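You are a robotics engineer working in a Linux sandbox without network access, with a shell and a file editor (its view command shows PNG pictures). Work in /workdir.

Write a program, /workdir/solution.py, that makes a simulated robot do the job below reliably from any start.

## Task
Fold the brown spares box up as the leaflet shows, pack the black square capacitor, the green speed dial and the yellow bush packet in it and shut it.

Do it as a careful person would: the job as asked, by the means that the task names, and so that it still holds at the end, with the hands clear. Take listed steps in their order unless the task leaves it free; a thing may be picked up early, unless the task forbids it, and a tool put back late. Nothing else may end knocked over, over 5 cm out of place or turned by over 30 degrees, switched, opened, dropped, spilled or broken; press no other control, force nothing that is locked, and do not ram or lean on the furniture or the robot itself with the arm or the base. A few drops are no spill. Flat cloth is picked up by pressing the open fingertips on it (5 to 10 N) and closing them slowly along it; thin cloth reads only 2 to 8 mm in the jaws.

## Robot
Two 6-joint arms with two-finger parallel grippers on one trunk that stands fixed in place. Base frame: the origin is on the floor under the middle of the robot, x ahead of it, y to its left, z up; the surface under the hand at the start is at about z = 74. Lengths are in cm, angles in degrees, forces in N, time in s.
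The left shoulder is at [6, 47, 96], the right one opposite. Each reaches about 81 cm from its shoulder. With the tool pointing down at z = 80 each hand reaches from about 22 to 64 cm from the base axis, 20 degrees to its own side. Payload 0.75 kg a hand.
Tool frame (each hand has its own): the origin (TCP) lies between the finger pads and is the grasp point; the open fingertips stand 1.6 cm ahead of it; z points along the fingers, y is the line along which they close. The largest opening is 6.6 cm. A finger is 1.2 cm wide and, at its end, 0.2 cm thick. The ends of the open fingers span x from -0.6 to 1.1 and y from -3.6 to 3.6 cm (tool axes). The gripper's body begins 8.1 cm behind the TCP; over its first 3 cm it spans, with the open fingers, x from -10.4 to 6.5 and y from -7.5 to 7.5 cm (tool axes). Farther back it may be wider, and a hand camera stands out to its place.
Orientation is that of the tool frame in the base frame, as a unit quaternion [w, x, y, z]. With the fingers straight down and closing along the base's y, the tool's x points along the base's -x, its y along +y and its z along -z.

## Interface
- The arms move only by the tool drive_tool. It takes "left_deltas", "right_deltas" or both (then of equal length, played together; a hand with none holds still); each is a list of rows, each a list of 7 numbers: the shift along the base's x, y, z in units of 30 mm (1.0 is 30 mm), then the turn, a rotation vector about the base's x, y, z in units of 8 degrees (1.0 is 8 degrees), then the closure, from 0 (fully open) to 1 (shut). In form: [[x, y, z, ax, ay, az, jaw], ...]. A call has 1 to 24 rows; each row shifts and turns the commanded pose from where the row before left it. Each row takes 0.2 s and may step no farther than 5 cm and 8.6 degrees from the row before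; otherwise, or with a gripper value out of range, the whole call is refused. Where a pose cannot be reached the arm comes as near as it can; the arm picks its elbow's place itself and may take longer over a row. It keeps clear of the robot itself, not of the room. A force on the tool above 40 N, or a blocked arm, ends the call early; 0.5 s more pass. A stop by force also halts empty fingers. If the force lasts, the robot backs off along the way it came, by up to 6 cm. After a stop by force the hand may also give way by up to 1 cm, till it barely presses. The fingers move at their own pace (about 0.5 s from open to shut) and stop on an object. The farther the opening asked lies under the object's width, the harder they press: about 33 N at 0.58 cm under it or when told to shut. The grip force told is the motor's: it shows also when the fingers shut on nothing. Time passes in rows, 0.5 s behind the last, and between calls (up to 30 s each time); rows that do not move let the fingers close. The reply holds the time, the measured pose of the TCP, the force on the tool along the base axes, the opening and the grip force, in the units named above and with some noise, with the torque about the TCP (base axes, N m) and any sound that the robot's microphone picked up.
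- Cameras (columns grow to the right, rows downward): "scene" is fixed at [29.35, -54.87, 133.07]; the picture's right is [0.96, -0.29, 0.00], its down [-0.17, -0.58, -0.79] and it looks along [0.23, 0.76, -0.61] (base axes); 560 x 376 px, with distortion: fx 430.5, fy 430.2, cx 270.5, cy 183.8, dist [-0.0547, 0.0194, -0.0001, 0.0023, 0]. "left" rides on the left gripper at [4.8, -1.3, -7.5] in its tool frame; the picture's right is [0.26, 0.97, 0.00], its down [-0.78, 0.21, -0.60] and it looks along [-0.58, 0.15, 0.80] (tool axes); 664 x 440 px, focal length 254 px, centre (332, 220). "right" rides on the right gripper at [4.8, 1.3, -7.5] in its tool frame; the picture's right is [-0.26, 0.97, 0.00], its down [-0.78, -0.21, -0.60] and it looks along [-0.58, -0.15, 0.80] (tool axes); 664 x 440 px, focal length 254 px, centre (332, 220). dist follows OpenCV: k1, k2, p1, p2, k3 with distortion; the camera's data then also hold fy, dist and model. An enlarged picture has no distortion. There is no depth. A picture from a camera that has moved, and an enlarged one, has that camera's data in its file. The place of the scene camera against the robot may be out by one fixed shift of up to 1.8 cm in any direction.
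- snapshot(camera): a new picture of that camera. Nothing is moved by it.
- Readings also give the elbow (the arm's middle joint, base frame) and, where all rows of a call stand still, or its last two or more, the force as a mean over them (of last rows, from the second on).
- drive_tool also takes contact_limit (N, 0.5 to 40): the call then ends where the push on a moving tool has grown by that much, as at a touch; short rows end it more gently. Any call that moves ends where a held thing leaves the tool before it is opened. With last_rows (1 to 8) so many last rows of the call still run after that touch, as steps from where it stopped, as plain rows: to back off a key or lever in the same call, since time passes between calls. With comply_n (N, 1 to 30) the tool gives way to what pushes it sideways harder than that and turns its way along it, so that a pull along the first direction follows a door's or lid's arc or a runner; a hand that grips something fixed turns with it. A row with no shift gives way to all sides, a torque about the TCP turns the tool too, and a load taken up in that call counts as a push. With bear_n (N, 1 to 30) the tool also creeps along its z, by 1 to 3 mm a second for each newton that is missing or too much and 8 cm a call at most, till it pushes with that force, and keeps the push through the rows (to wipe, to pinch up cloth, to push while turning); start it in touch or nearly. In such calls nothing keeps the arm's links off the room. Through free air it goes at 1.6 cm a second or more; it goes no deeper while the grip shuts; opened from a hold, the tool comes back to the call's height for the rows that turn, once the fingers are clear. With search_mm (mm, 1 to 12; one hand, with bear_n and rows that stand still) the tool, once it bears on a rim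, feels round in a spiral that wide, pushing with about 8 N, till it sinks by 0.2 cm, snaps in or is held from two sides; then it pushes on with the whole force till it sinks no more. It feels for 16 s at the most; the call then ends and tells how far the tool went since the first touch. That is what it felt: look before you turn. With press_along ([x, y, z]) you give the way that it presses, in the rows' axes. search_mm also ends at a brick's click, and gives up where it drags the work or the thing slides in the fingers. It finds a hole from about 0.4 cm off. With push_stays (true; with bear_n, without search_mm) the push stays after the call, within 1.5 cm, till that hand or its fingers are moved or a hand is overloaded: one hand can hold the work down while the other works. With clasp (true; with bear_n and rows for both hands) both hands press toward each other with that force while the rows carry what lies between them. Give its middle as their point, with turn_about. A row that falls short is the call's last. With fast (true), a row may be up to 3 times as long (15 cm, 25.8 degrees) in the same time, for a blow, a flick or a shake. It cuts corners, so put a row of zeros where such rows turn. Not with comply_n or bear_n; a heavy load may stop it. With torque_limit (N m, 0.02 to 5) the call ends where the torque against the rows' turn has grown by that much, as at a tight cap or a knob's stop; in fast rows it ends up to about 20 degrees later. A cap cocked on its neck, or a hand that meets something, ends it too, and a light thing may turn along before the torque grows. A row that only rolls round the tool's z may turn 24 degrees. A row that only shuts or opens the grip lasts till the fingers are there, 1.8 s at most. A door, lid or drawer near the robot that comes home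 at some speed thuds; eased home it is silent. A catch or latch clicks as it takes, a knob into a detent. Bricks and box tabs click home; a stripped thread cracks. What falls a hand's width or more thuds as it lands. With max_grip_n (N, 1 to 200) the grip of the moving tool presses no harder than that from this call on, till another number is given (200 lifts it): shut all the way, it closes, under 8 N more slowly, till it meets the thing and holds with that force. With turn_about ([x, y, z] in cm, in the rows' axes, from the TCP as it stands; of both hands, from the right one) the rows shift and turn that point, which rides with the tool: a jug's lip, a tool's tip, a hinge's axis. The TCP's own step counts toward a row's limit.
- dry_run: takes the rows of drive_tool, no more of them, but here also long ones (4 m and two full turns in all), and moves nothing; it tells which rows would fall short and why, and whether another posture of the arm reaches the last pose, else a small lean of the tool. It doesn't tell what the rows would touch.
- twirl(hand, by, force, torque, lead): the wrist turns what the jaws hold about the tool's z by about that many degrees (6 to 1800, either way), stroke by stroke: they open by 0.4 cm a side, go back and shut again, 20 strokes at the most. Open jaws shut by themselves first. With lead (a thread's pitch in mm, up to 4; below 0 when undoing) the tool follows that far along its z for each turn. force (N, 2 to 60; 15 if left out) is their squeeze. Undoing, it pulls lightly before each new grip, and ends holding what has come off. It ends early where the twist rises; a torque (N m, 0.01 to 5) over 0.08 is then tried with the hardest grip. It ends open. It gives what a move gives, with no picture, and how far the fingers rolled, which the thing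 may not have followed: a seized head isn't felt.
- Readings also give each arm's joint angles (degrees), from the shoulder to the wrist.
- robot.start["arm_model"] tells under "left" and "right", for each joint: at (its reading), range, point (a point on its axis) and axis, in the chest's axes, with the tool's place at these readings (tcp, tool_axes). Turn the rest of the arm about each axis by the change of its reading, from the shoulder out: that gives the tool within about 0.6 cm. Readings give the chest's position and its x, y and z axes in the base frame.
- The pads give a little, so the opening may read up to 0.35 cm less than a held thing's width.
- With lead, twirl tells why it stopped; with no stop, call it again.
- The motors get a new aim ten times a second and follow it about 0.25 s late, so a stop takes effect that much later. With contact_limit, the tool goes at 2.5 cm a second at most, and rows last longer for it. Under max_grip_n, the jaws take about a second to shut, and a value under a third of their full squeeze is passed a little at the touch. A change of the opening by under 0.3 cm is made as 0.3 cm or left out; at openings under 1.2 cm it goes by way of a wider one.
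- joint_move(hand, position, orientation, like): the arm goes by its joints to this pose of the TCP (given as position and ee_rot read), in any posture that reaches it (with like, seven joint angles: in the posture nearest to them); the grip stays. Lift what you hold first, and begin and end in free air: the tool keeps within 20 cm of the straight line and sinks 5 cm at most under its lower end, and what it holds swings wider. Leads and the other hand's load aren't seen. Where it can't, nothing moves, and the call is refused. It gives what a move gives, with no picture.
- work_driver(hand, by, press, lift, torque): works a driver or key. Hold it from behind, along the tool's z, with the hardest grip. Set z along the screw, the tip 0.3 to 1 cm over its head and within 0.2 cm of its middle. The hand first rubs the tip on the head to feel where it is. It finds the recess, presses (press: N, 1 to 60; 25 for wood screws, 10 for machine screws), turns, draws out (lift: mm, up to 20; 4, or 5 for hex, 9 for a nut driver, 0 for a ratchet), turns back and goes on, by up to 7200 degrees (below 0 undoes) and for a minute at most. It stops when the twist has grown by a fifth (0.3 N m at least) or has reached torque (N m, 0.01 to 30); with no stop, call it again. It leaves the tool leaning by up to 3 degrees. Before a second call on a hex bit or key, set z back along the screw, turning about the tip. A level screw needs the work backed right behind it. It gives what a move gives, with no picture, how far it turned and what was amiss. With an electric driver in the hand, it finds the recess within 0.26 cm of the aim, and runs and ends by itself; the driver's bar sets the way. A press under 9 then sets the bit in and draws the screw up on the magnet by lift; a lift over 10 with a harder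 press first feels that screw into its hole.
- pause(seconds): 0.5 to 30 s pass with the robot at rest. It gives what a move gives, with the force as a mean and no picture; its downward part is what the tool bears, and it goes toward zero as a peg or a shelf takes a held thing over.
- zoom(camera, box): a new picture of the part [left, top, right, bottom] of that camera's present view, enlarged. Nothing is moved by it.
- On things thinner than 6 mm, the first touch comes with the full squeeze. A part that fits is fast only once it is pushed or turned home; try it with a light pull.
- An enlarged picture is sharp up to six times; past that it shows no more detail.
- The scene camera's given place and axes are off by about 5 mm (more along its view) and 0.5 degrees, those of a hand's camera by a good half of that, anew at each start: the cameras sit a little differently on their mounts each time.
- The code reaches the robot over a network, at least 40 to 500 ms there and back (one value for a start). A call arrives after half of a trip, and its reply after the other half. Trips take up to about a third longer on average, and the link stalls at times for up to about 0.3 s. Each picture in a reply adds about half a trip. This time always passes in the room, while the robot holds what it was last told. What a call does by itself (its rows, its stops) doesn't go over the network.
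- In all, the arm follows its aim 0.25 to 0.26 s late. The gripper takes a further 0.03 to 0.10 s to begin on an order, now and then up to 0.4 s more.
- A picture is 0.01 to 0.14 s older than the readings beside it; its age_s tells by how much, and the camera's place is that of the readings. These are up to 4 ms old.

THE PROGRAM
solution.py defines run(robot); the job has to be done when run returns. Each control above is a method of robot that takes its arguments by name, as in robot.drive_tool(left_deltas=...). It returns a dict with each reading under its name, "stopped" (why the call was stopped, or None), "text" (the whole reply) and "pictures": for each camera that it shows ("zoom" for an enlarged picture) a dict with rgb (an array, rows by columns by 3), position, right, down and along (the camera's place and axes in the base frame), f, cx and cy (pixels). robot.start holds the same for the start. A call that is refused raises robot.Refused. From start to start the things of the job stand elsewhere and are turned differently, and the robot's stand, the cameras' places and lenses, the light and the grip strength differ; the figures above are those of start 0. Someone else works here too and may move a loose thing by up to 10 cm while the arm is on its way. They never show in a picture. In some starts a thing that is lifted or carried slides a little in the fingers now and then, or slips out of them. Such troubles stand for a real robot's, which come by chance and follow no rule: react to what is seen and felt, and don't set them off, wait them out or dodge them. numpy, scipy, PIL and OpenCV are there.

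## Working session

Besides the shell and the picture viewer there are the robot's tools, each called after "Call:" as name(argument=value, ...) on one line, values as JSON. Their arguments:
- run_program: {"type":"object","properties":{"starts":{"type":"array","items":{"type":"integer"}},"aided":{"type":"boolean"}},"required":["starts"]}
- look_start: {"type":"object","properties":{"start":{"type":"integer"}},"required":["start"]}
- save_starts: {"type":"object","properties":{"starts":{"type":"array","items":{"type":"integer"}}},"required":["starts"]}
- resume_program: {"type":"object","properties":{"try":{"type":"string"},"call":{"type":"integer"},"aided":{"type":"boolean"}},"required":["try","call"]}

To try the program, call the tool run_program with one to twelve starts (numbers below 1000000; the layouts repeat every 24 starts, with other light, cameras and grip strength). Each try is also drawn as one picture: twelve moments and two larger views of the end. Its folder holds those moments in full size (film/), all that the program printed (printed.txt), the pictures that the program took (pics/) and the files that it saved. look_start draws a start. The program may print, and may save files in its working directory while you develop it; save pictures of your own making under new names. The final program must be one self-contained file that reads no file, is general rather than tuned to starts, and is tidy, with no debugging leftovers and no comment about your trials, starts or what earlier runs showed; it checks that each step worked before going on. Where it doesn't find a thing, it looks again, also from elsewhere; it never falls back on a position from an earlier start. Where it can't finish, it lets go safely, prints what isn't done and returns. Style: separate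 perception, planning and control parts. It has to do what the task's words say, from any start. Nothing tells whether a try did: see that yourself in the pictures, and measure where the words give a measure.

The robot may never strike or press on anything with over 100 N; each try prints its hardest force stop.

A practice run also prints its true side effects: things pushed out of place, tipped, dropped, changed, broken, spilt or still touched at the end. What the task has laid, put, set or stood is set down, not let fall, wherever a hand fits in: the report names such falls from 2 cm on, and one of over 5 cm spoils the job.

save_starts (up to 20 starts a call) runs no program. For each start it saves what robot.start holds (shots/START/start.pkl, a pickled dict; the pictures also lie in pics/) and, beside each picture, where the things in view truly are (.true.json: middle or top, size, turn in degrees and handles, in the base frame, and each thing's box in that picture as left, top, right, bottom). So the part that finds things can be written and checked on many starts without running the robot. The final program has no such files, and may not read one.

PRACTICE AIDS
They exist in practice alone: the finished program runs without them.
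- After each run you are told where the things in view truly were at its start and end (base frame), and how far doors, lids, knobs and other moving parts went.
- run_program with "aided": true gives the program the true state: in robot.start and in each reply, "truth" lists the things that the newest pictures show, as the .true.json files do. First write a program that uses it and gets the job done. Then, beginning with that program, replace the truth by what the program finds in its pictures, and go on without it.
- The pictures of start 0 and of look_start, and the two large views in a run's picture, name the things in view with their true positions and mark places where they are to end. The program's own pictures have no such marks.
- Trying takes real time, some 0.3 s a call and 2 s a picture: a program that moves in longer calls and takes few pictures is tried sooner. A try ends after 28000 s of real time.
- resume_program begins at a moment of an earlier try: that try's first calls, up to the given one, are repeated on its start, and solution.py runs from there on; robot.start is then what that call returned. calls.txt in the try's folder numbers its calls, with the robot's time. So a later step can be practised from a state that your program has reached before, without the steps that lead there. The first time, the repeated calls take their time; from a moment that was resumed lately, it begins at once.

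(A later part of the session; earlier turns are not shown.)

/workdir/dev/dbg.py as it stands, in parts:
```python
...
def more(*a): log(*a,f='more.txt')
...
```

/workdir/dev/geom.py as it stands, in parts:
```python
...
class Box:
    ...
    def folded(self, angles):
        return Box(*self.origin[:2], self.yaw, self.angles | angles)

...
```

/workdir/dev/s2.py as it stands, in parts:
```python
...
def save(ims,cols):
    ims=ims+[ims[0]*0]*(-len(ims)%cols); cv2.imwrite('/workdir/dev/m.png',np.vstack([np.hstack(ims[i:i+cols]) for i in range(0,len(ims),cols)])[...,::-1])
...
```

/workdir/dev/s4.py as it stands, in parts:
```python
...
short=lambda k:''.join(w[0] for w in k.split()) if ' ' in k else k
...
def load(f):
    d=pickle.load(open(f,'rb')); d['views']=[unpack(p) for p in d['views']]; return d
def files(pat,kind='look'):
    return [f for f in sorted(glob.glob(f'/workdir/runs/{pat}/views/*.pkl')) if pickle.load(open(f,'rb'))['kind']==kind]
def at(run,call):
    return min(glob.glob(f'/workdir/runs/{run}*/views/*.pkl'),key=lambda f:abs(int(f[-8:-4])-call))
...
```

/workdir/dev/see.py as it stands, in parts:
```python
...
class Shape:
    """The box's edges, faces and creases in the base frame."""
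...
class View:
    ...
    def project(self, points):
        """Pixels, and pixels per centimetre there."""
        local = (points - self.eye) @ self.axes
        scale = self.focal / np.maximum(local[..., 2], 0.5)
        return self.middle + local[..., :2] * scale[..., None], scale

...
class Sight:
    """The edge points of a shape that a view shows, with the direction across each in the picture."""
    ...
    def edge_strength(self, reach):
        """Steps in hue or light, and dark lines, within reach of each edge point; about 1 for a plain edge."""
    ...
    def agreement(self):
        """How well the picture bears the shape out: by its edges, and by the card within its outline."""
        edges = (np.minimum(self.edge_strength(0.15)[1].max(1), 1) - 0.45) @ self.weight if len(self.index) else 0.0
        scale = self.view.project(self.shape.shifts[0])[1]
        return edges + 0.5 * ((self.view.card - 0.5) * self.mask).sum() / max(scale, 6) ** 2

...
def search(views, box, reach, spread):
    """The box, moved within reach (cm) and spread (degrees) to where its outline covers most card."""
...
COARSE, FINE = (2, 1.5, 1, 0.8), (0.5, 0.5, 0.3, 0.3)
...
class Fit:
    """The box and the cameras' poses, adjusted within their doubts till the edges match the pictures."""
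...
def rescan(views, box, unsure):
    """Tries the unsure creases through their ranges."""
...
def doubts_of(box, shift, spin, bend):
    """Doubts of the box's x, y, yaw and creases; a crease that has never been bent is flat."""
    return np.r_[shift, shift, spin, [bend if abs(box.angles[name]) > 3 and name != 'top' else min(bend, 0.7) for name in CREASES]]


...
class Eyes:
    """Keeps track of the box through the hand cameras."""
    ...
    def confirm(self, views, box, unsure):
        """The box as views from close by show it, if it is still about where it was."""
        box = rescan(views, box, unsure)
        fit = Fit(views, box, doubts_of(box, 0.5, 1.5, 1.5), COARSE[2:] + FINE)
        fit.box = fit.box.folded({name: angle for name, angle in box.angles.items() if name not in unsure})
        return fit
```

```bash
cd /workdir/dev; ./M 083_start33 146 168 130; cat s4.py
```

```text
147 r[-0 -2.3 9.1] F[-3 -5 1] w0.0 l[-0.1 22.8 9.8] F[3 -0 -0] w0.0 
150 r[-0.3 -2 2.2] F[1 1 2] w0.0 l[-0.3 22.9 2] F[1 -0 1] w0.0 
151 r[-0.4 -2 0.9] F[-4 -5 2] w0.0 l[-0.4 23 0.9] F[-2 1 2] w0.0 
152 r[-0.2 -1.8 1] F[-5 -7 1] w0.0 l[-0.1 22.9 1.1] F[-1 -0 -3] w0.0 
153 r[-0.1 -1.8 0.5] F[-3 -5 5] w0.0 l[0.3 22.7 1.1] F[-2 0 3] w0.0 b3 box=(36.9,10.6,9)
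154 r[-0.1 -1.7 0.5] F[-5 -5 4] w0.0 b3 box=(36.9,10.7,9)
155 r[-0 -1.7 0.5] F[-3 -5 8] w0.0 l[0.1 22.8 0.8] F[-2 0 1] w0.0 box=(37.0,10.7,9)
156 r[0 -1.6 0.5] F[-3 -4 11] w0.0 l[0.1 22.9 0.6] F[-1 -0 2] w0.0 box=(37.0,10.8,9)
157 l[0 23.1 0.4] F[1 -1 4] w0.0 
158 r[0.1 -1.8 0.5] F[-3 -4 5] w0.0 l[0.2 22.9 0.4] F[-3 2 17] w0.2 b14 box=(37.1,10.7,9)
159 l[-1.6 22.7 0.5] F[-0 -0 0] w2.2 
160 l[-1.6 22.9 1.9] F[2 -1 -4] w2.2 
161 l[-2.5 24.7 5.3] F[3 -1 -3] w2.2 
162 l[-2.5 24.6 9.1] F[0 -0 -2] w2.2 
163 r[1.8 -1.7 0.6] F[-0 -1 0] w0.0 
164 r[1.5 -2.2 0.5] F[-1 0 -2] w0.0 box=(37.0,10.5,9)
165 r[1.2 -2.9 4.9] F[4 7 -3] w0.0 
166 r[1.3 -2.9 8.8] F[1 1 -3] w0.0 
167 l[0.7 16.9 28.5] F[-4 2 -2] w6.6 r[-7.3 -7.3 29.3] F[0 -0 -2] w6.6 
from s2 import *
import glob,os
from multiprocessing import Pool
short=lambda k:''.join(w[0] for w in k.split()) if ' ' in k else k
def unpack(p):
    a=A(); a.side,a.joints,a.error,a.opening=p['side'],p['joints'],np.zeros(6),p['opening']
    v=View(dict(rgb=cv2.imdecode(p['png'],1),f=p['f'],cx=p['c'][0],cy=p['c'][1],position=p['eye'],along=p['axes'][:,2],down=p['axes'][:,1]),a,np.zeros(6)); v.tell_card(p['hue']); return v
def load(f):
    d=pickle.load(open(f,'rb')); d['views']=[unpack(p) for p in d['views']]; return d
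def files(pat,kind='look'):
    return [f for f in sorted(glob.glob(f'/workdir/runs/{pat}/views/*.pkl')) if pickle.load(open(f,'rb'))['kind']==kind]
def at(run,call):
    return min(glob.glob(f'/workdir/runs/{run}*/views/*.pkl'),key=lambda f:abs(int(f[-8:-4])-call))
def picture(v,boxes,half=(165,110),S=2):
    c=v.project(boxes[0].at(0,-2,2))[0]; x0,y0=int(np.clip(c[0]-half[0],0,664-2*half[0])),int(np.clip(c[1]-half[1],0,440-2*half[1]))
    im=cv2.resize(v.rgb,None,fx=S,fy=S,interpolation=cv2.INTER_CUBIC)
    for b,col in zip(boxes,((0,255,0),(255,0,0))):
        for p in Sight(v,Shape(b)).pixels: cv2.circle(im,tuple(np.int32((p+0.5)*S)),1,col,-1)
    return im[y0*S:(y0+2*half[1])*S,x0*S:(x0+2*half[0])*S]
if __name__=='__main__':
    ims=[]
    for a in sys.argv[1:]:
        d=load(at(*[f(x) for f,x in zip((str,int),a.split(':'))])); t=d['truth']
        fit=Fit(d['views'],t,doubts_of(t,1,2,0.01),FINE)
        ims+=[picture(v,[fit.box]) for v in fit.views]
    save(ims,2)
```

```bash
cd /workdir/runs/083_start26; ls; sed -n 130,137p calls.txt | cut -c1-300; tail -5 printed.txt | cut -c1-300; cd /workdir/dev; ./M 083_start31 470 507 140
```

```text
calls.txt
ck
film
film.png
log.txt
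more.txt
pics
printed.txt
solution.py
views
130 225.1 s drive_tool
131 227.0 s drive_tool
132 228.2 s drive_tool
133 229.4 s drive_tool
134 230.7 s drive_tool
135 233.6 s drive_tool
136 235.4 s drive_tool
137 236.8 s drive_tool
471 r[-4.1 -16.7 8.6] F[0 -1 2] w0.0 box=(42.4,0.9,2)
472 r[-3.9 -16.8 7.7] F[2 -1 2] w0.0 
473 r[-4.4 -13.4 7.9] F[-2 -3 3] w0.0 front=47
474 r[-4.3 -11.6 8.8] F[-3 -3 0] w0.0 front=59
475 r[-4.2 -9.7 9.3] F[-2 -4 1] w2.0 front=69 top=3 inner=37 ffe=88
476 r[-4.2 -7.8 9.2] F[-4 -3 3] w4.0 front=74 top=5 inner=48
477 r[-4.2 -6.5 8.5] F[-3 -3 4] w5.6 front=78 top=7 inner=58
478 r[-4.2 -6.1 7.6] F[-3 -3 4] w5.6 front=77 top=10 inner=70
479 r[-4.2 -5.6 6.9] F[-2 -3 4] w5.3 front=78 top=11 inner=79
480 r[-4.2 -5.5 6] F[-2 -4 3] w5.0 front=79 top=12 inner=92 box=(42.4,0.8,2)
481 r[-4.2 -5.3 4.9] F[-3 -3 3] w4.6 front=82 inner=104 ffe=89
482 r[-4.2 -5 4.1] F[-3 -3 3] w4.2 front=86 inner=113
483 r[-4.3 -4.9 3] F[-3 -2 3] w3.9 top=11 inner=123 nfe=89 fs=89
484 r[-4.3 -5.1 1.9] F[-3 -3 3] w3.6 front=89 top=10 inner=134 nfe=90 ffe=90
485 r[-4.4 -5.3 1.4] F[-2 -2 3] w3.3 front=90 inner=138
486 r[-4.4 -8.3 1.2] F[5 10 -2] w0.8 top=58 inner=122 ns=90 fs=90 box=(42.4,0.6,2)
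487 l[0.2 1.7 7.5] F[3 -2 -3] w0.0 top=59 inner=121 box=(42.6,0.3,3)
488 l[6 -3.7 12.6] F[-2 2 1] w0.0 inner=120 box=(42.5,0.2,3)
489 l[5.7 -8.9 7] F[-3 3 1] w0.0 
490 l[5.8 -9 6] F[-3 5 4] w0.0 b3 box=(42.5,0.1,3)
491 l[6 -9 6] F[-3 5 5] w0.0 b3 
492 r[-4.2 -8.8 1.2] F[0 2 -3] w0.9 top=60
493 l[6 -9 6] F[-1 0 12] w0.0 inner=119
494 l[5.9 -8.6 4.7] F[1 -1 -1] w0.0 top=61 back=1 box=(42.7,-0.1,2)
495 l[5.9 -8.6 4.7] F[2 -2 -0] w0.0 
496 l[5.7 -8.4 5.3] F[6 -5 -3] w0.0 
497 l[6.2 -4.8 7.3] F[4 -4 -3] w0.0 
498 l[6.2 -4.8 10.3] F[4 -4 -4] w0.0 
499 r[-4.3 -8.9 0.9] F[-3 -5 2] w3.0 front=88 top=46 inner=110 back=0 box=(42.6,0.4,2)
500 r[-4.4 -9 2.1] F[3 4 -2] w2.8 front=89 inner=112 box=(42.6,0.5,2) tilt=3
501 r[-5.2 -8.8 6] F[4 5 -3] w2.8 box=(41.7,0.5,1) tilt=9
502 r[-5.1 -8.7 9.1] F[1 0 -4] w2.8 box=(41.6,0.4,1) tilt=14
503 l[1.5 16.3 30.1] F[2 0 -2] w6.6 r[-7.7 -7 29.5] F[2 1 -1] w6.6 front=52 top=33 inner=76 ns=89 nfe=89 fs=88 ffe=87 box=(41.9,0.1,3) tilt=
```

```bash
cd /workdir/dev; echo 33; ./M 083_start33 498 524 130; echo 43; ./M 083_start43 492 512 130; echo 25; ./M 083_start25 468 508 130
```

```text
33
498 r[2.1 -5.5 6.1] F[-5 -4 3] w5.2 front=76 top=10 inner=95
499 r[2.1 -5.2 5.2] F[-5 -3 4] w4.6 front=79 inner=106 ffe=90
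500 r[1.9 -4.8 4] F[-3 -3 3] w4.3 front=84 inner=117 fs=88 ffe=89
501 r[1.7 -4.7 2.9] F[-5 -4 4] w4.0 front=87 inner=126 nfe=90 fs=89
502 r[1.6 -5 1.9] F[-5 -4 2] w3.6 front=90 top=9 inner=137 ffe=90
503 r[1.5 -5 1.3] F[-7 -5 2] w3.3 
504 r[1.3 -8 0.7] F[9 12 0] w0.8 top=58 inner=122 fs=90 box=(43.2,2.2,6)
505 l[-0.2 2.3 8] F[0 -1 -3] w0.0 top=59 inner=121 nbe=77 box=(43.7,1.4,6)
506 l[-7.3 28.3 26.2] F[3 -4 1] w0.0 inner=120 box=(43.7,1.3,7)
507 l[-8.9 -3.9 11.3] F[-1 1 2] w0.0 
508 l[-6.1 -9 7.2] F[-2 4 2] w0.0 box=(43.7,1.2,7)
509 l[-6 -9 5.8] F[-2 3 4] w0.0 b3 
510 l[-6 -9.2 5.8] F[-2 4 6] w0.0 b3 
511 r[1.8 -9 1] F[2 2 0] w0.9 top=60 tilt=2
512 l[-5.9 -9.2 5.7] F[-1 1 12] w0.0 
513 l[-5.8 -9.1 5.6] F[1 1 15] w0.0 inner=119 back=1
514 l[-5.6 -9.1 5.6] F[-0 1 16] w0.0 
515 l[-5.5 -9.2 5.6] F[-1 2 20] w0.0 b20 top=61
516 r[2 -9.3 1] F[-7 -9 2] w2.5 top=69 inner=106 back=0 fs=88 box=(43.6,1.2,7) tilt=0
517 r[2.1 -8.7 0.9] F[9 7 0] w0.8 top=75 fs=89 fbe=85 box=(43.5,1.4,8)
518 r[1.9 -9.2 1.1] F[-8 -6 2] w2.5 top=81 inner=98
519 r[2 -8.6 1] F[8 7 0] w0.8 inner=99 box=(43.3,1.5,9)
520 l[-4.9 -8.5 5.6] F[3 -4 -4] w0.0 box=(43.3,1.6,8)
521 l[-8.9 -4.5 13.3] F[2 -3 -3] w0.0 box=(43.4,1.6,8)
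522 r[2 -8.9 1.1] F[-7 -7 2] w3.0 top=80 inner=100 box=(43.3,1.7,7)
523 r[2 -8.9 8.2] F[-0 -0 -3] w3.0 box=(43.3,1.7,8)
524 l[-9 -4.3 13.2] F[1 -2 -2] w6.6 r[-8.2 -6.3 30] F[5 5 2] w6.6 
43
492 r[-4.1 -8.2 1.3] F[5 8 -2] w0.8 top=58 inner=122 fs=89 box=(43.7,2.7,5)
493 l[0.1 1.8 7.7] F[-1 -0 -3] w0.0 top=59 inner=121 box=(43.6,2.4,6)
494 l[6 -3.5 12.8] F[-4 4 1] w0.0 inner=120 box=(43.6,2.3,6)
495 l[5.7 -9 7] F[-5 5 2] w0.0 
496 l[5.8 -9.2 6] F[-5 3 5] w0.0 b3 box=(43.6,2.2,6)
497 l[5.9 -9.2 6] F[-6 4 6] w0.0 b3 
498 r[-4.1 -8.8 1.3] F[3 3 2] w0.9 top=60 box=(43.6,2.1,6)
499 l[5.9 -9.3 6] F[-6 5 14] w0.0 top=61 inner=119 back=-1 tilt=1
500 l[5.9 -9.3 6] F[-1 1 16] w0.0 
501 l[5.9 -9.4 6] F[-5 6 20] w0.0 b20 inner=118
502 r[-4 -9.1 1] F[-4 -5 3] w2.4 front=89 top=71 inner=93 back=0 fs=88 box=(43.9,2.3,5) tilt=0
503 r[-4 -8.8 1] F[6 6 -0] w0.8 front=90 top=74 inner=107 box=(43.8,2.1,6)
504 r[-4 -9.2 1] F[-4 -6 2] w2.5 top=77 inner=102 fs=89
505 r[-4.1 -8.8 0.8] F[6 7 -2] w0.8 top=78
506 l[6 -9.7 5.8] F[-8 7 26] w0.0 b24 top=79 inner=101 back=-1 box=(43.8,2.0,6)
507 r[-3.9 -9.1 1.1] F[-3 -6 2] w2.5 top=80 inner=99 back=-2 box=(44.0,2.2,5) tilt=1
508 r[-4 -8.9 0.8] F[6 5 -0] w0.8 top=81 back=0 box=(43.9,2.0,6) tilt=0
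509 l[5.9 -9.7 5.7] F[6 -6 -2] w0.0 inner=100 box=(43.8,2.0,6)
510 l[6.2 -3.3 12.1] F[5 -5 -2] w0.0 box=(43.7,2.1,6)
511 r[-4.1 -8.9 1.1] F[-2 -4 1] w3.0 top=79 box=(43.7,2.5,6)
512 r[-4.3 -8.9 8.5] F[2 3 -2] w3.0 
25
468 r[-3.9 -4.8 3] F[-3 -3 4] w4.0 front=88 inner=122 nfe=90 fs=86
469 r[-4 -5 2] F[-3 -2 3] w3.7 front=90 top=11 inner=132 fs=87 ffe=90
470 r[-4 -5.3 1.7] F[-6 -6 9] w3.1 top=17 inner=131
471 r[-4.1 -8.2 1.3] F[5 8 -2] w0.8 top=58 inner=122 fs=88 box=(43.0,2.5,4)
472 l[0.4 1.8 7.7] F[1 -1 -3] w0.0 top=59 inner=120 box=(43.1,2.2,4)
473 l[6.1 -3.6 12.5] F[-3 3 2] w0.0 box=(43.1,2.1,4)
474 l[5.6 -9 7.2] F[-4 4 1] w0.0 
475 l[6.3 -8.8 7.3] F[-3 4 2] w0.0 
476 l[6.1 -8.8 6.9] F[4 -4 -2] w0.0 box=(43.1,2.0,4)
477 l[6.1 -8.8 6.7] F[-3 4 2] w0.0 b3 top=60
478 l[6.4 -8.6 5.2] F[-3 5 3] w0.0 b3 back=-1 box=(43.1,1.9,4)
479 l[6.6 -8.7 4.9] F[-4 5 5] w0.0 b3 box=(43.3,1.8,3)
480 l[6.6 -8.7 4.9] F[-4 5 6] w0.0 b3 top=59 back=0 box=(43.3,1.7,3)
481 r[-3.9 -8.9 1.2] F[4 4 -0] w0.9 top=60 box=(43.4,1.7,3)
482 l[6.6 -8.7 4.7] F[-3 5 14] w0.0 
483 l[6.6 -8.7 4.7] F[-2 5 18] w0.0 
484 l[6.6 -8.7 4.7] F[-6 7 21] w0.0 b20 
485 r[-3.9 -9.3 1.1] F[-4 -8 5] w2.6 top=48 inner=112 fs=87 box=(43.4,1.8,3)
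486 r[-3.8 -8.8 1] F[7 7 -1] w0.8 top=58 inner=121 fs=88 box=(43.6,1.8,2) tilt=1
487 r[-4 -8.9 1.1] F[-4 -4 3] w2.5 front=89 top=48 inner=112 fs=87 box=(43.7,2.0,1) tilt=0
488 r[-4 -8.6 1] F[6 7 -1] w0.8 front=90 top=58 inner=121 nbe=88 fs=88 box=(43.8,1.8,1) tilt=1
489 l[7 -9 4.7] F[-9 10 26] w0.0 b24 top=59 inner=120 box=(43.8,1.7,1)
490 r[-3.9 -9.1 1] F[-5 -7 3] w2.5 top=48 inner=112 fs=87 box=(43.9,1.8,1) tilt=0
491 r[-3.9 -8.6 1] F[5 7 -1] w0.8 top=58 inner=121 fs=88 box=(44.0,1.7,0) tilt=1
492 r[-4 -9.1 1.1] F[-4 -7 3] w2.5 top=48 inner=112 fs=87 tilt=0
493 r[-3.9 -8.7 1] F[5 7 -1] w0.8 top=58 inner=121 fs=88 box=(44.1,1.7,0) tilt=1
494 l[7.4 -9.2 4.8] F[-10 13 31] w0.0 b28 top=59 inner=120 box=(44.2,1.6,0)
495 r[-3.9 -9.2 1.1] F[-4 -8 3] w2.6 top=48 inner=113 fs=87
496 r[-3.8 -8.6 1.1] F[5 7 0] w0.9 top=58 inner=121 fs=88 box=(44.4,1.7,-1)
497 r[-4 -9.1 1.1] F[-5 -7 3] w2.5 top=48 inner=112 fs=87 tilt=0
498 r[-3.9 -8.5 1.1] F[6 7 -1] w0.9 top=58 inner=121 fs=88 box=(44.5,1.7,-2) tilt=1
499 l[7.7 -9.4 4.8] F[-9 11 34] w0.0 b30 top=59 inner=120 box=(44.6,1.6,-1)
500 r[-3.9 -9.1 1.1] F[-5 -7 4] w2.6 top=48 inner=114 ns=88 fs=87 box=(44.6,1.6,-2)
501 r[-3.9 -8.5 1.1] F[6 7 -1] w0.9 top=59 inner=121 fs=88 box=(44.7,1.7,-2)
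502 r[-3.9 -9 1.1] F[-2 -4 4] w2.6 top=48 inner=114 fs=87 box=(44.8,1.6,-2)
503 r[-3.8 -8.4 1.1] F[6 8 -1] w0.9 top=59 inner=121 fs=88 box=(44.9,1.7,-3)
504 l[8.3 -9.9 4.9] F[-12 14 29] w0.0 inner=120 box=(45.2,1.3,-2)
505 l[4.6 -2.4 6.6] F[4 -3 -3] w0.0 fbe=71 box=(43.7,2.2,5)
506 r[-3.9 -8.7 1.2] F[-3 -4 1] w3.1 front=88 top=47 inner=107 box=(43.9,2.5,5) tilt=0
507 r[-3.9 -8.9 8.2] F[0 1 -4] w2.8 top=46 back=4 lid=3 fbe=69 box=(43.9,1.9,2) tilt=13
508 l[4.5 -2.3 6.7] F[2 -3 -4] w6.5 r[-7.8 -6.7 29.6] F[1 1 -3] w6.5 front=52 top=33 inner=72 back=0 lid=0 nfe=89 fs=87 ffe=85 box
```

```bash
cd /workdir/dev; ./M 083_start25 660 700 150; grep travel /workdir/runs/083_start25/more.txt | tail -7 | cut -c1-150
```

```text
660 r[-0.1 -6.7 8.1] F[-3 -2 1] w6.6 
661 r[0.3 -4.5 8.1] F[-6 -4 2] w6.6 front=74 fs=85 ffe=87 box=(41.5,1.9,5)
662 r[0.2 -5 6.7] F[-5 -3 1] w5.3 front=75
663 r[0.1 -5.2 5.7] F[-4 -4 1] w4.5 inner=73
664 r[0.1 -5.2 5.4] F[-4 -3 4] w4.5 front=74 top=35 inner=77 ffe=88
665 r[0.1 -4.9 4.3] F[-5 -4 5] w4.2 front=77 top=36 inner=88 fs=90 ffe=89
666 r[-0 -4.7 2.8] F[-5 -3 2] w3.9 front=85 top=37 inner=100
667 r[-0.1 -5.1 1.7] F[-6 -4 2] w3.6 front=87 top=44 inner=104
668 r[-0.2 -5.3 1.4] F[-7 -4 3] w3.2 front=88 top=46 inner=108 nfe=90 ffe=90
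669 r[-0.7 -8.1 0.6] F[9 11 0] w0.9 front=90 top=59 inner=120 fs=89 box=(41.3,1.6,4)
670 l[0.1 1.8 7.8] F[-0 -2 -2] w0.0 top=60 nbe=77 box=(41.8,0.8,5)
671 l[-5.8 28.8 26] F[3 -2 1] w0.0 box=(41.8,0.7,5)
672 l[-8.9 -4 11.8] F[-1 2 1] w0.0 
673 l[-5.9 -9 7.3] F[-2 3 1] w0.0 
674 l[-5.9 -9 6] F[-1 3 3] w0.0 b3 
675 l[-5.8 -9.2 6] F[-2 3 4] w0.0 b3 
676 r[-0.1 -8.9 0.8] F[2 2 -4] w0.8 
677 l[-5.7 -9.2 5.8] F[-2 2 11] w0.0 box=(41.9,0.7,5) tilt=2
678 l[-5.5 -9.1 5.8] F[-0 1 13] w0.0 back=1
679 l[-5.5 -9.1 5.8] F[2 -1 16] w0.0 inner=119
680 l[-5.3 -9.3 5.8] F[1 1 20] w0.0 b20 
681 r[0.1 -9.3 1.1] F[-7 -7 1] w2.6 top=69 inner=107 back=0 fs=88 box=(41.8,0.8,5) tilt=0
682 r[0.2 -8.7 1] F[10 9 0] w0.8 top=74 box=(41.6,1.0,6)
683 r[-0 -9.1 1.2] F[-9 -8 2] w2.6 top=80 inner=99 fs=89
684 r[-0.1 -8.6 0.5] F[11 11 -0] w0.8 top=81
685 l[-5.2 -8.8 5.9] F[3 -7 -7] w0.0 inner=100 box=(41.4,1.4,5) tilt=1
686 l[-8.6 -4.5 7.1] F[-1 0 -1] w0.0 top=80 inner=101 box=(38.0,5.0,2) tilt=2
687 l[-8.6 -4.5 7.1] F[-2 1 -0] w0.0 box=(37.9,5.0,3)
688 l[-8.8 -4.4 7.2] F[2 -7 -9] w0.0 back=-1 box=(37.7,5.2,3)
689 l[-10.7 -1.7 8.8] F[5 -18 -18] w0.0 box=(35.3,7.6,3) tilt=4
690 l[-10.7 -1.5 8.9] F[6 -23 -25] w0.0 top=79 inner=102 back=-2 box=(35.3,7.7,2)
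691 r[-4.6 -3.2 2.6] F[-9 -6 9] w3.0 top=72 inner=107 back=4 box=(36.3,8.1,0) tilt=9
692 r[-5.8 -0.6 3.4] F[9 0 3] w3.1 top=73 inner=106 back=-2 lid=-1 box=(34.9,8.9,6) tilt=8
693 l[-11.4 -3.1 14.6] F[1 1 -2] w6.6 r[-6.1 -4.4 7] F[-4 -4 0] w6.6 back=1 box=(34.8,6.6,-3) tilt=11
694 l[-11.4 -3.2 14.8] F[0 -1 -1] w6.6 r[-7.1 -11.5 32] F[4 3 2] w6.6 back=3 lid=3 box=(35.0,6.0,-4) tilt=12
696 l[4.1 13.9 32.1] F[-5 3 -2] w6.6 r[-7.5 -12 32] F[4 4 3] w6.6 front=35 top=27 inner=66 back=1 lid=1 nfe=89 fs=86 ffe=83 box=(41.1,6.2,159) tilt=48
699 l[3.6 26 32] F[5 -2 1] w6.6 r[-10.2 -3.2 29.9] F[0 -0 2] w6.6 front=33 top=25 back=0 fs=85 fw=1 box=(39.3,18.0,162) tilt=46
travel l tilt29 az-102 x[ 0.1 -0.9  0.5] f0 e1.4 r tilt15 az55 x[-0.1  1.   0.2] f0 e1.3
travel l tilt29 az-118 x[-1.   0.3  0.1] f0 e3.3 r tilt22 az82 x[-0.9 -0.4 -0.2] f0 e4.0
travel r tilt43 az112 x[-1.  -0.2  0.2] f1 e0.7 l tilt30 az-51 x[ 0.9 -0.1  0.4] f0 e0.7
travel l tilt62 az-55 x[ 0.8  0.6 -0. ] f0 e0.8
travel l tilt29 az-117 x[-1.   0.2  0.1] f0 e3.3 r tilt21 az82 x[-0.9 -0.4 -0.2] f0 e3.8
travel l tilt29 az-117 x[-1.   0.2  0.1] f0 e1.7 r tilt21 az82 x[-0.9 -0.4 -0.2] f0 e4.1
travel l tilt29 az-117 x[-1.   0.2  0.1] f0 e2.7 r tilt28 az75 x[-0.9 -0.4 -0.3] f0 e4.2
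```

```bash
cd /workdir/dev
cat s5.py; cat > s14.py <<'EOF'
# peek stats
from s4 import *
import see
def one(f):
    d=load(f); (k,r),=d['unsure'].items(); t=d['truth']; out=[]
    for fn in VAR:
        fit=fn(d['views'],d['prior'],{k:r if k=='lid' else (0,75)}); out.append(f"{fit.box.angles[k]-t.angles[k]:+4.0f}")
    e=fit.box
    return f"{f[14:26]}:{f[-8:-4]} {short(k):5s} {t.angles[k]:3.0f} |"+' '.join(out)+f" q{fit.quality:.2f} {np.r_[e.origin[:2]-t.origin[:2],e.yaw-t.yaw].round(1)}"
VAR=[lambda v,b,u:Eyes.confirm(None,v,b,u)]
try: from s14v import MORE; VAR+=MORE
except ImportError: pass
if __name__=='__main__':
    fs=[f for p in sys.argv[1:] for f in files(p,'glance') if pickle.load(open(f,'rb'))['unsure'] and pickle.load(open(f,'rb'))['truth']]
    with Pool(2) as p: R=p.map(one,fs)
    E=np.array([[float(x) for x in r.split('|')[1].split(' q')[0].split()] for r in R])
    for r,e in zip(R,E):
        if abs(e).max()>7: print(r)
    print(len(R),'mean abs',abs(E).mean(0).round(1),'>9:',(abs(E)>9).sum(0))
EOF
cat > s14v.py <<'EOF'
from see import *
def v1(views,box,unsure):
    fit=Fit(views,box,doubts_of(box,0.8,2.5,1.5),COARSE[1:]+FINE[:2])
    found=rescan(fit.views,fit.box,unsure)
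    return Fit(fit.views,found,doubts_of(found,0.5,1.5,3),FINE)
MORE=[v1]
EOF
time python s14.py '07[2-9]*' '08*'
```

```text
from s4 import *
def one(f):
    d=load(f); t=d['truth']; t0=time.time()
    prior=d['prior']; unsure=d['unsure']
    E=Eyes(None,{}); fit=E.track(d['views'],prior,unsure if type(unsure)!=dict else [unsure]) if d['kind']=='look' else E.confirm(d['views'],prior,unsure); e=fit.box
    return f,{k:(t.angles[k],e.angles[k]-t.angles[k]) for k in CREASES},np.r_[e.origin[:2]-t.origin[:2],e.yaw-t.yaw],fit.quality,time.time()-t0
if __name__=='__main__':
    F=[f for p in sys.argv[1].split(',') for f in files(p,sys.argv[2] if len(sys.argv)>2 else 'look')]
    R=Pool(2).map(one,F)
    print(len(R),'time %.2f'%np.mean([r[4] for r in R]),'pose rms',np.sqrt(np.mean([r[2]**2 for r in R],0)),'q',np.percentile([r[3] for r in R],[0,5,50]))
    for k in CREASES:
        e=np.array([r[1][k][1] for r in R if r[1][k][0]>16])
        if len(e): print(f'{short(k)}: n{len(e)} {np.median(e):+.1f}±{np.percentile(abs(e-np.median(e)),90):.1f}',end=' | ')
    print()
    for f,a,p,q,_ in R:
        bad=[f'{short(k)}={v:.0f}({e:+.0f})' for k,(v,e) in a.items() if abs(e)>(6 if v>16 else 11)]
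        if bad or abs(p[:2]).max()>0.7 or abs(p[2])>2.5: print(f[14:-15]+':'+f[-8:-4],p.round(1),'q%.2f'%q,*bad)multiprocessing.pool.RemoteTraceback: 
"""
Traceback (most recent call last):
  File "/workdir/dev/s14.py", line 5, in one
    d=load(f); (k,r),=d['unsure'].items(); t=d['truth']; out=[]
               ^^^^^^
ValueError: too many values to unpack (expected 1)
"""

The above exception was the direct cause of the following exception:

Traceback (most recent call last):
  File "/workdir/dev/s14.py", line 15, in <module>
    with Pool(2) as p: R=p.map(one,fs)
                         ~~~~~^^^^^^^^
ValueError: too many values to unpack (expected 1)

real	0m10.081s
user	0m17.706s
sys	0m0.599s
```

```bash
cd /workdir/dev; sed -i "s/if pickle.load(open(f,'rb'))\['unsure'\] and/if len(pickle.load(open(f,'rb'))['unsure'])==1 and/" s14.py; time python s14.py '07[2-9]*' '08*'
```

```text
072_start7/v:0125 fs     19 | -13   -0 q0.89 [-0.5 -0.1  0.1]
072_start7/v:0193 inner  18 | -18  -12 q0.32 [-1.8  0.2 -1.1]
072_start8/v:0106 fs      8 |  -8   +1 q0.90 [0.4 0.7 0.2]
072_start8/v:0128 fs     33 | +15   -0 q0.89 [ 0.4  0.5 -0.5]
073_start10/:0094 fs     46 | -14  +22 q0.83 [ 0.8 -0.1  2.1]
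073_start10/:0218 ns     43 | +11   +2 q0.94 [ 0.1 -0.2  0.8]
073_start18/:0092 fs     31 | -10  +34 q0.80 [ 0.8 -0.   2.3]
073_start21/:0082 fs      8 |  -1   -8 q0.93 [ 0.5 -0.   0.6]
073_start21/:0101 fs     31 | -13  +35 q0.84 [0.7 0.  0.4]
073_start3/v:0094 fs     34 |  -7  +28 q0.90 [ 0.5 -0.1  0.3]
073_start3/v:0194 ns     39 |  +9   -2 q0.94 [-0.1 -0.3 -0.3]
074_start10/:0098 fs     34 |  -7  +35 q0.79 [ 1.1 -0.2  2.4]
074_start10/:0142 inner  27 |  +3   -8 q0.92 [0.1 0.  0.7]
074_start10/:0200 ns     40 |  +8   +1 q0.89 [ 0.3 -0.1  0.7]
074_start18/:0096 fs     37 |  -7  +28 q0.82 [ 1.  -0.   1.2]
074_start3/v:0095 fs     34 |  -7  +32 q0.83 [ 0.7 -0.1  0.4]
074_start3/v:0141 inner  28 |  -4   -8 q0.94 [ 0.1 -0.  -0.1]
074_start5/v:0107 fs     46 |  -1  +25 q0.84 [ 0.8 -0.1  1.7]
077_start10/:0712 fw     30 | -15   -6 q0.90 [ 0.3 -0.1  0.3]
082_start10/:0933 lid    63 |  -8   -5 q0.73 [ 0.2  0.4 -0.2]
083_start24/:0094 fs     37 | -13  +26 q0.87 [ 0.9 -0.   0.3]
083_start24/:0138 inner  30 | -27  -15 q0.83 [ 0.2 -0.   0.1]
083_start24/:0161 inner  30 | +21  +28 q0.86 [ 0.2 -0.2  0.1]
083_start25/:0094 fs     32 | -11  +36 q0.80 [ 0.8 -0.1  1.1]
083_start31/:0116 fs     27 |  +0  -24 q0.79 [ 1.  -0.   1.7]
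083_start33/:0096 fs     34 |  -7  +29 q0.90 [ 0.6 -0.   0.3]
083_start33/:0225 ns     38 | +25   -8 q0.91 [-0.  -0.2 -0.7]
083_start33/:0713 fw     33 | -24  -27 q0.85 [-0.4 -0.  -4.1]
083_start33/:0728 fw     33 | -24  -12 q0.93 [-0.3 -0.  -1.6]
083_start33/:0844 flap   25 |  -1  -10 q0.92 [-0.  -0.1 -0.5]
083_start43/:0078 fs      8 |  -8   -2 q0.93 [ 0.2  0.  -1.2]
083_start43/:0097 fs     31 |  -7  -28 q0.79 [ 1.  -0.1  1.8]
083_start43/:0683 fw     10 |  -7  -10 q0.92 [-0.2 -0.  -2.4]
083_start43/:0705 fw     53 | +10   +3 q0.92 [-0.1 -0.1 -0.4]
083_start43/:0749 nw     10 | +16   +0 q0.93 [-0.2  0.  -0.3]
81 mean abs [6.5 9. ] >9: [17 20]
real	0m9.483s
user	0m16.883s
sys	0m0.429s
```

```bash
cd /workdir/dev; cat s11.py; cat > s15.py <<'EOF'
# single-view crops with truth overlay (green) beside the raw picture
from s4 import *
ims=[]
for a in sys.argv[1:]:
    d=load(at(*[f(x) for f,x in zip((str,int),a.split(':'))])); t=d['truth']; k=list(d['unsure'])[0]
    fit=Fit(d['views'],t,doubts_of(t,1,2,0.01),FINE); v=fit.views[0]; sh=Shape(fit.box)
    c=v.project(sh.faces[NAMES.index(k)].mean(0))[0]; x0,y0=int(np.clip(c[0]-110,0,444)),int(np.clip(c[1]-75,0,290))
    im=cv2.resize(v.rgb,None,fx=2,fy=2,interpolation=cv2.INTER_CUBIC); raw=im.copy()
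    card=cv2.resize(np.uint8(v.card*255),None,fx=2,fy=2)[...,None].repeat(3,2)
    for p in Sight(v,sh).pixels: cv2.circle(card,tuple(np.int32((p+0.5)*2)),1,(255,0,0),-1)
    ims+=[x[y0*2:y0*2+300,x0*2:x0*2+440] for x in (raw,card)]
save(ims,4 if len(ims)>4 else 2)
EOF
python s15.py 083_start24:138 083_start24:94 083_start33:713 083_start33:225
```

```text
from s4 import *
ims=[]
for a in sys.argv[1:]:
    d=load(at(*[f(x) for f,x in zip((str,int),a.split(':'))]))
    for v in d['views']:
        im=v.rgb.copy()
        for b,col in zip((d['est'],d['prior']),((255,0,0),(0,255,0))):
            for p in Sight(v,Shape(b)).pixels: cv2.circle(im,tuple(np.int32(p+0.5)),1,col,-1)
        ims.append(im)
save(ims,2)
```

View /workdir/dev/m.png

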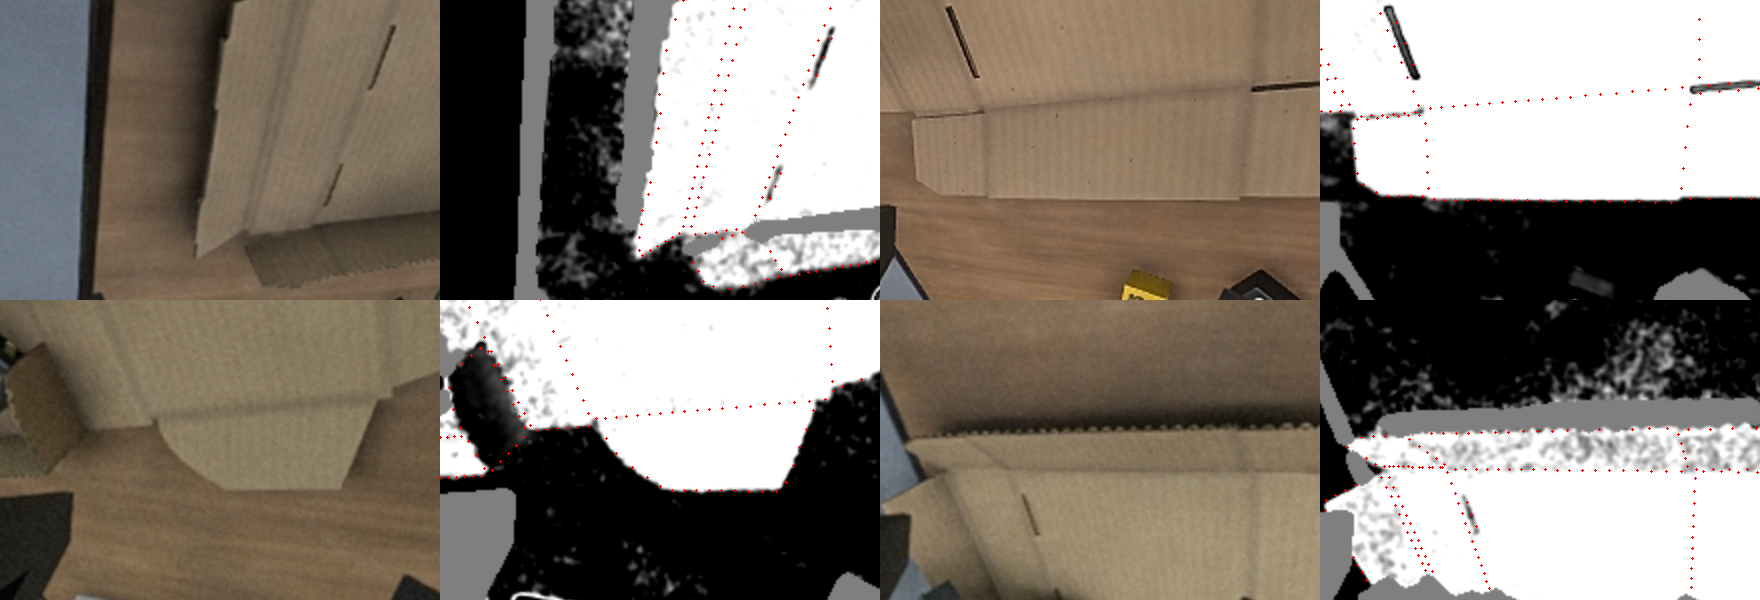

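```bash
cd /workdir/dev; cat > s16.py <<'EOF'
import re,glob,sys,numpy as np
W={'fs':5.25,'ns':5.25,'inner':5.15,'fw':4.42,'nw':4.42,'flap':4.49}
H={'fs':lambda p:p[0]-8.15,'ns':lambda p:-p[0]-8.15,'inner':lambda p:-p[1]-13.8,'fw':lambda p:p[0]-7.7,'nw':lambda p:-p[0]-7.7,'flap':lambda p:p[1]-28.76}
out=[]
for f in sorted(x for p in sys.argv[1:] for x in glob.glob(f'/workdir/runs/{p}/more.txt')):
    ang={}; name=None; seq=[]; floor=0
    for l in open(f):
        m=re.match(r'> fold (\w+)( \w+)? ?',l)
        if m: name=m[1] if m[1] in('inner','flap') else m[1][0]+m[2][1]
        if not l.startswith(' '): continue
        if 'item' in l: continue
        p=np.array(re.search(r'\[([^\]]*)\]',l)[1].split(),float); F=np.array(re.search(r'F\[([^\]]*)\]',l)[1].split(),float)
        before=ang.get(name,0)
        ang|={k:int(v) for k,v in re.findall(r'(\w+)=(-?\d+)\b',l)}
        if ' b2 ' in l: floor=p[2]; r0=H[name](p); start=before
        if ' b12 ' in l: seq.append((H[name](p)-r0+W[name],p[2]-floor,ang.get(name,0)))
        elif seq:
            s=np.array(seq); a=np.degrees(np.arcsin(np.clip(s[:,1]/W[name],0,1))); r=np.hypot(s[:,0],s[:,1])-W[name]
            out.append((ang.get(name,0),f"{f[14:25]} {l.split()[0]:>4s} {name:5s} {start:2d}->{ang.get(name,0):2d} n{len(s):2d} peak{s[:,2].max():4.0f} felt {a[-2] if len(a)>1 else 0:3.0f} {a[-1]:3.0f} dr {r[-2] if len(a)>1 else 0:4.1f} {r[-1]:4.1f}")); seq=[]
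for _,o in sorted(out): print(o.replace('_start','_'))
EOF
python s16.py '07[4-9]*' '08*'
```

```text
Traceback (most recent call last):
  File "/workdir/dev/s16.py", line 12, in <module>
    p=np.array(re.search(r'\[([^\]]*)\]',l)[1].split(),float); F=np.array(re.search(r'F\[([^\]]*)\]',l)[1].split(),float)
               ~~~~~~~~~~~~~~~~~~~~~~~~~~~~^^^
TypeError: 'NoneType' object is not subscriptable
```

```bash
cd /workdir/dev; sed -i "s/if 'item' in l: continue/if ' F[' not in l: continue/" s16.py; python s16.py '07[4-9]*' '08*' | cut -c1-75
```

```text
Traceback (most recent call last):
  File "/workdir/dev/s16.py", line 16, in <module>
    if ' b12 ' in l: seq.append((H[name](p)-r0+W[name],p[2]-floor,ang.get(name,0)))
                                 ~^^^^^^
KeyError: None
```

```bash
cd /workdir/dev; sed -i "s/if ' F\[' not in l: continue/if ' F[' not in l or name is None: continue/" s16.py; python s16.py '07[4-9]*' '08*' | cut -c1-75
```

```text
083_43  836 flap   0-> 0 n 1 peak   0 felt   0   8 dr  0.0 -2.0
083_43  856 flap   0-> 0 n 1 peak   0 felt   0   8 dr  0.0 -2.2
083_43  873 flap   0-> 0 n 2 peak  11 felt  13  17 dr  0.1 -3.2
083_26   68 fs     0-> 4 n 5 peak  15 felt  14  25 dr -0.1 -3.0
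083_31   93 fs     0-> 4 n 5 peak  14 felt  14  24 dr -0.2 -2.9
083_33  692 fw     0-> 6 n 5 peak  21 felt  21  25 dr -0.2 -2.5
083_24   72 fs     0-> 8 n 7 peak  28 felt  28  22 dr -0.1 -2.6
083_43   75 fs     0-> 8 n 6 peak  26 felt  26  26 dr -0.2 -2.6
074_10   74 fs     0-> 9 n 6 peak  26 felt  27  28 dr -0.1 -2.5
074_18   73 fs     0-> 9 n 6 peak  26 felt  26  30 dr -0.1 -2.5
074_5/   80 fs     0-> 9 n 6 peak  26 felt  25  25 dr -0.2 -3.0
074_3/   73 fs     0->10 n 6 peak  26 felt  26  32 dr -0.2 -1.7
083_25   72 fs     0->10 n 7 peak  28 felt  28  28 dr -0.1 -2.4
083_33   74 fs     0->10 n 6 peak  26 felt  27  32 dr -0.1 -1.7
083_43  680 fw     0->10 n 6 peak  31 felt  31  21 dr -0.1 -2.1
083_43  746 nw     1->10 n 5 peak  24 felt  23  48 dr -0.6 -0.9
083_33  841 flap   0->25 n 5 peak  51 felt  34  51 dr -0.0 -0.0
074_5/  150 inner  0->26 n 7 peak  58 felt  32  72 dr -0.2  0.0
074_10  139 inner  0->27 n 7 peak  59 felt  43  72 dr -0.2  0.0
074_18  136 inner  0->27 n 7 peak  60 felt  38  76 dr -0.1  0.1
083_31  113 fs     4->27 n 6 peak  58 felt  25  32 dr -0.2 -1.5
074_3/  138 inner  0->28 n 7 peak  62 felt  36  76 dr -0.0  0.1
083_43  144 inner  0->28 n 6 peak  61 felt  49  72 dr -0.0  0.0
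083_24  135 inner  0->30 n 7 peak  65 felt  33  82 dr -0.2  0.1
083_24  158 inner 51->30 n 2 peak  40 felt   6  17 dr -0.5 -1.8
083_25  137 inner  0->30 n 7 peak  66 felt  33  82 dr -0.1  0.1
083_43   94 fs     9->31 n 5 peak  66 felt  26  21 dr -0.4 -3.0
083_25   91 fs    10->32 n 5 peak  70 felt  22  21 dr -0.6 -3.1
083_33  725 fw    33->33 n 1 peak  59 felt   0   0 dr  0.0 -1.7
074_10   95 fs     9->34 n 6 peak  72 felt  27  30 dr -0.5 -2.4
074_3/   92 fs    10->34 n 5 peak  72 felt  24  15 dr -0.8 -3.6
083_31  156 inner  0->34 n 6 peak  37 felt  22  51 dr -0.1  0.0
083_33   93 fs    12->34 n 5 peak  72 felt  20  20 dr -0.4 -3.2
083_33  793 nw     0->34 n 6 peak  58 felt  36  59 dr -0.3 -0.2
083_43  913 flap   0->34 n 5 peak  70 felt  49  66 dr -0.1 -0.2
083_24  218 ns     0->35 n 6 peak  53 felt  28  55 dr -0.2 -0.1
083_43  791 nw    10->35 n 5 peak  71 felt  28  45 dr -0.3 -1.0
074_5/  209 ns     0->36 n 7 peak  63 felt  31  64 dr -0.1 -0.0
077_10  709 fw     0->36 n 8 peak  54 felt  48  59 dr -0.0  0.0
077_10  800 flap   0->36 n 5 peak  65 felt  35  63 dr  0.0 -0.0
083_33  710 fw     6->36 n 5 peak  67 felt  31  34 dr -0.3 -1.5
074_18   93 fs     9->37 n 6 peak  79 felt  30  25 dr -1.0 -3.0
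083_24   91 fs     8->37 n 6 peak  77 felt  26  21 dr -1.3 -3.3
074_3/  197 ns     0->38 n 7 peak  81 felt  36  90 dr -0.2  0.1
083_25  198 ns     0->38 n 7 peak  81 felt  43  90 dr -0.3  0.1
083_33  222 ns     0->38 n 6 peak  65 felt  27  66 dr -0.5 -0.1
083_43  210 ns     0->38 n 7 peak  45 felt  45  90 dr -0.3  0.7
074_10  197 ns     0->40 n 7 peak  82 felt  40  90 dr -0.3  0.1
074_18  194 ns     0->40 n 7 peak  85 felt  42  90 dr -0.2  0.2
077_10  754 nw     0->40 n 6 peak  76 felt  36  77 dr -0.4 -0.1
083_31  213 ns     0->40 n 7 peak  84 felt  39  90 dr -0.3  0.2
083_33  137 inner  0->48 n 7 peak  52 felt  30  63 dr -0.2 -0.1
083_43  702 fw    10->53 n 7 peak 105 felt  45  45 dr -0.7 -1.3
074_5/  104 fs     9->58 n 7 peak  90 felt  34  28 dr -1.4 -2.7
083_26   88 fs     4->69 n 7 peak 135 felt  46  27 dr -0.8 -2.1
083_26  112 fs    67->72 n 8 peak  75 felt  27  32 dr -1.3 -1.0
```

```bash
cd /workdir/dev; python s4.py 083_start24:387 083_start24:438; cat > s17.py <<'EOF'
from s4 import *
for a in sys.argv[1:]:
    run,call,k=a.split(':'); k=[n for n in CREASES if short(n)==k][0]
    d=load(at(run,int(call))); e=d['est']; fit=Fit(d['views'],e,doubts_of(e,1,2,0.01),FINE); ch=EDGE_MOVED_BY[:,CREASES.index(k)]
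    for v in fit.views:
        o=[]
        for ang in range(-20,125,10):
            s=Sight(v,Shape(fit.box.folded({k:ang})),ch); ed=(np.minimum(s.edge_strength(0.15)[1].max(1),1)-0.45)@s.weight if len(s.index) else 0
            o.append((ed,s.agreement()-ed))
        o=np.array(o); print(v.side,'E',o[:,0].round().astype(int),'S',(o[:,1]-o[:,1].max()).round().astype(int))
EOF
python s17.py 083_start24:387:ffe 083_start24:438:nfe
```

```text
left E [ 2  3  2 -1  0 -1 -2 -2 -2 -1 -3  0  2  1 -2] S [0 0 0 0 0 0 0 0 0 0 0 0 0 0 0]
right E [ 0  0 -1 -4 -3 -3 -3 -3 -3 -3 -1  4 -1 -2 -3] S [ 0  0 -1 -1 -2 -2 -2 -2 -2 -2 -2 -2 -2 -2 -2]
left E [ 0  3  1  2  1 -1 -2 -2 -1 -1 -3  1  2  0 -2] S [0 0 0 0 0 0 0 0 0 0 0 0 0 0 0]
right E [ 1  4  5  1 -1 -1 -3 -3 -2 -1  1  4  1 -2 -2] S [0 0 0 0 0 0 0 0 0 0 0 0 0 0 0]
```

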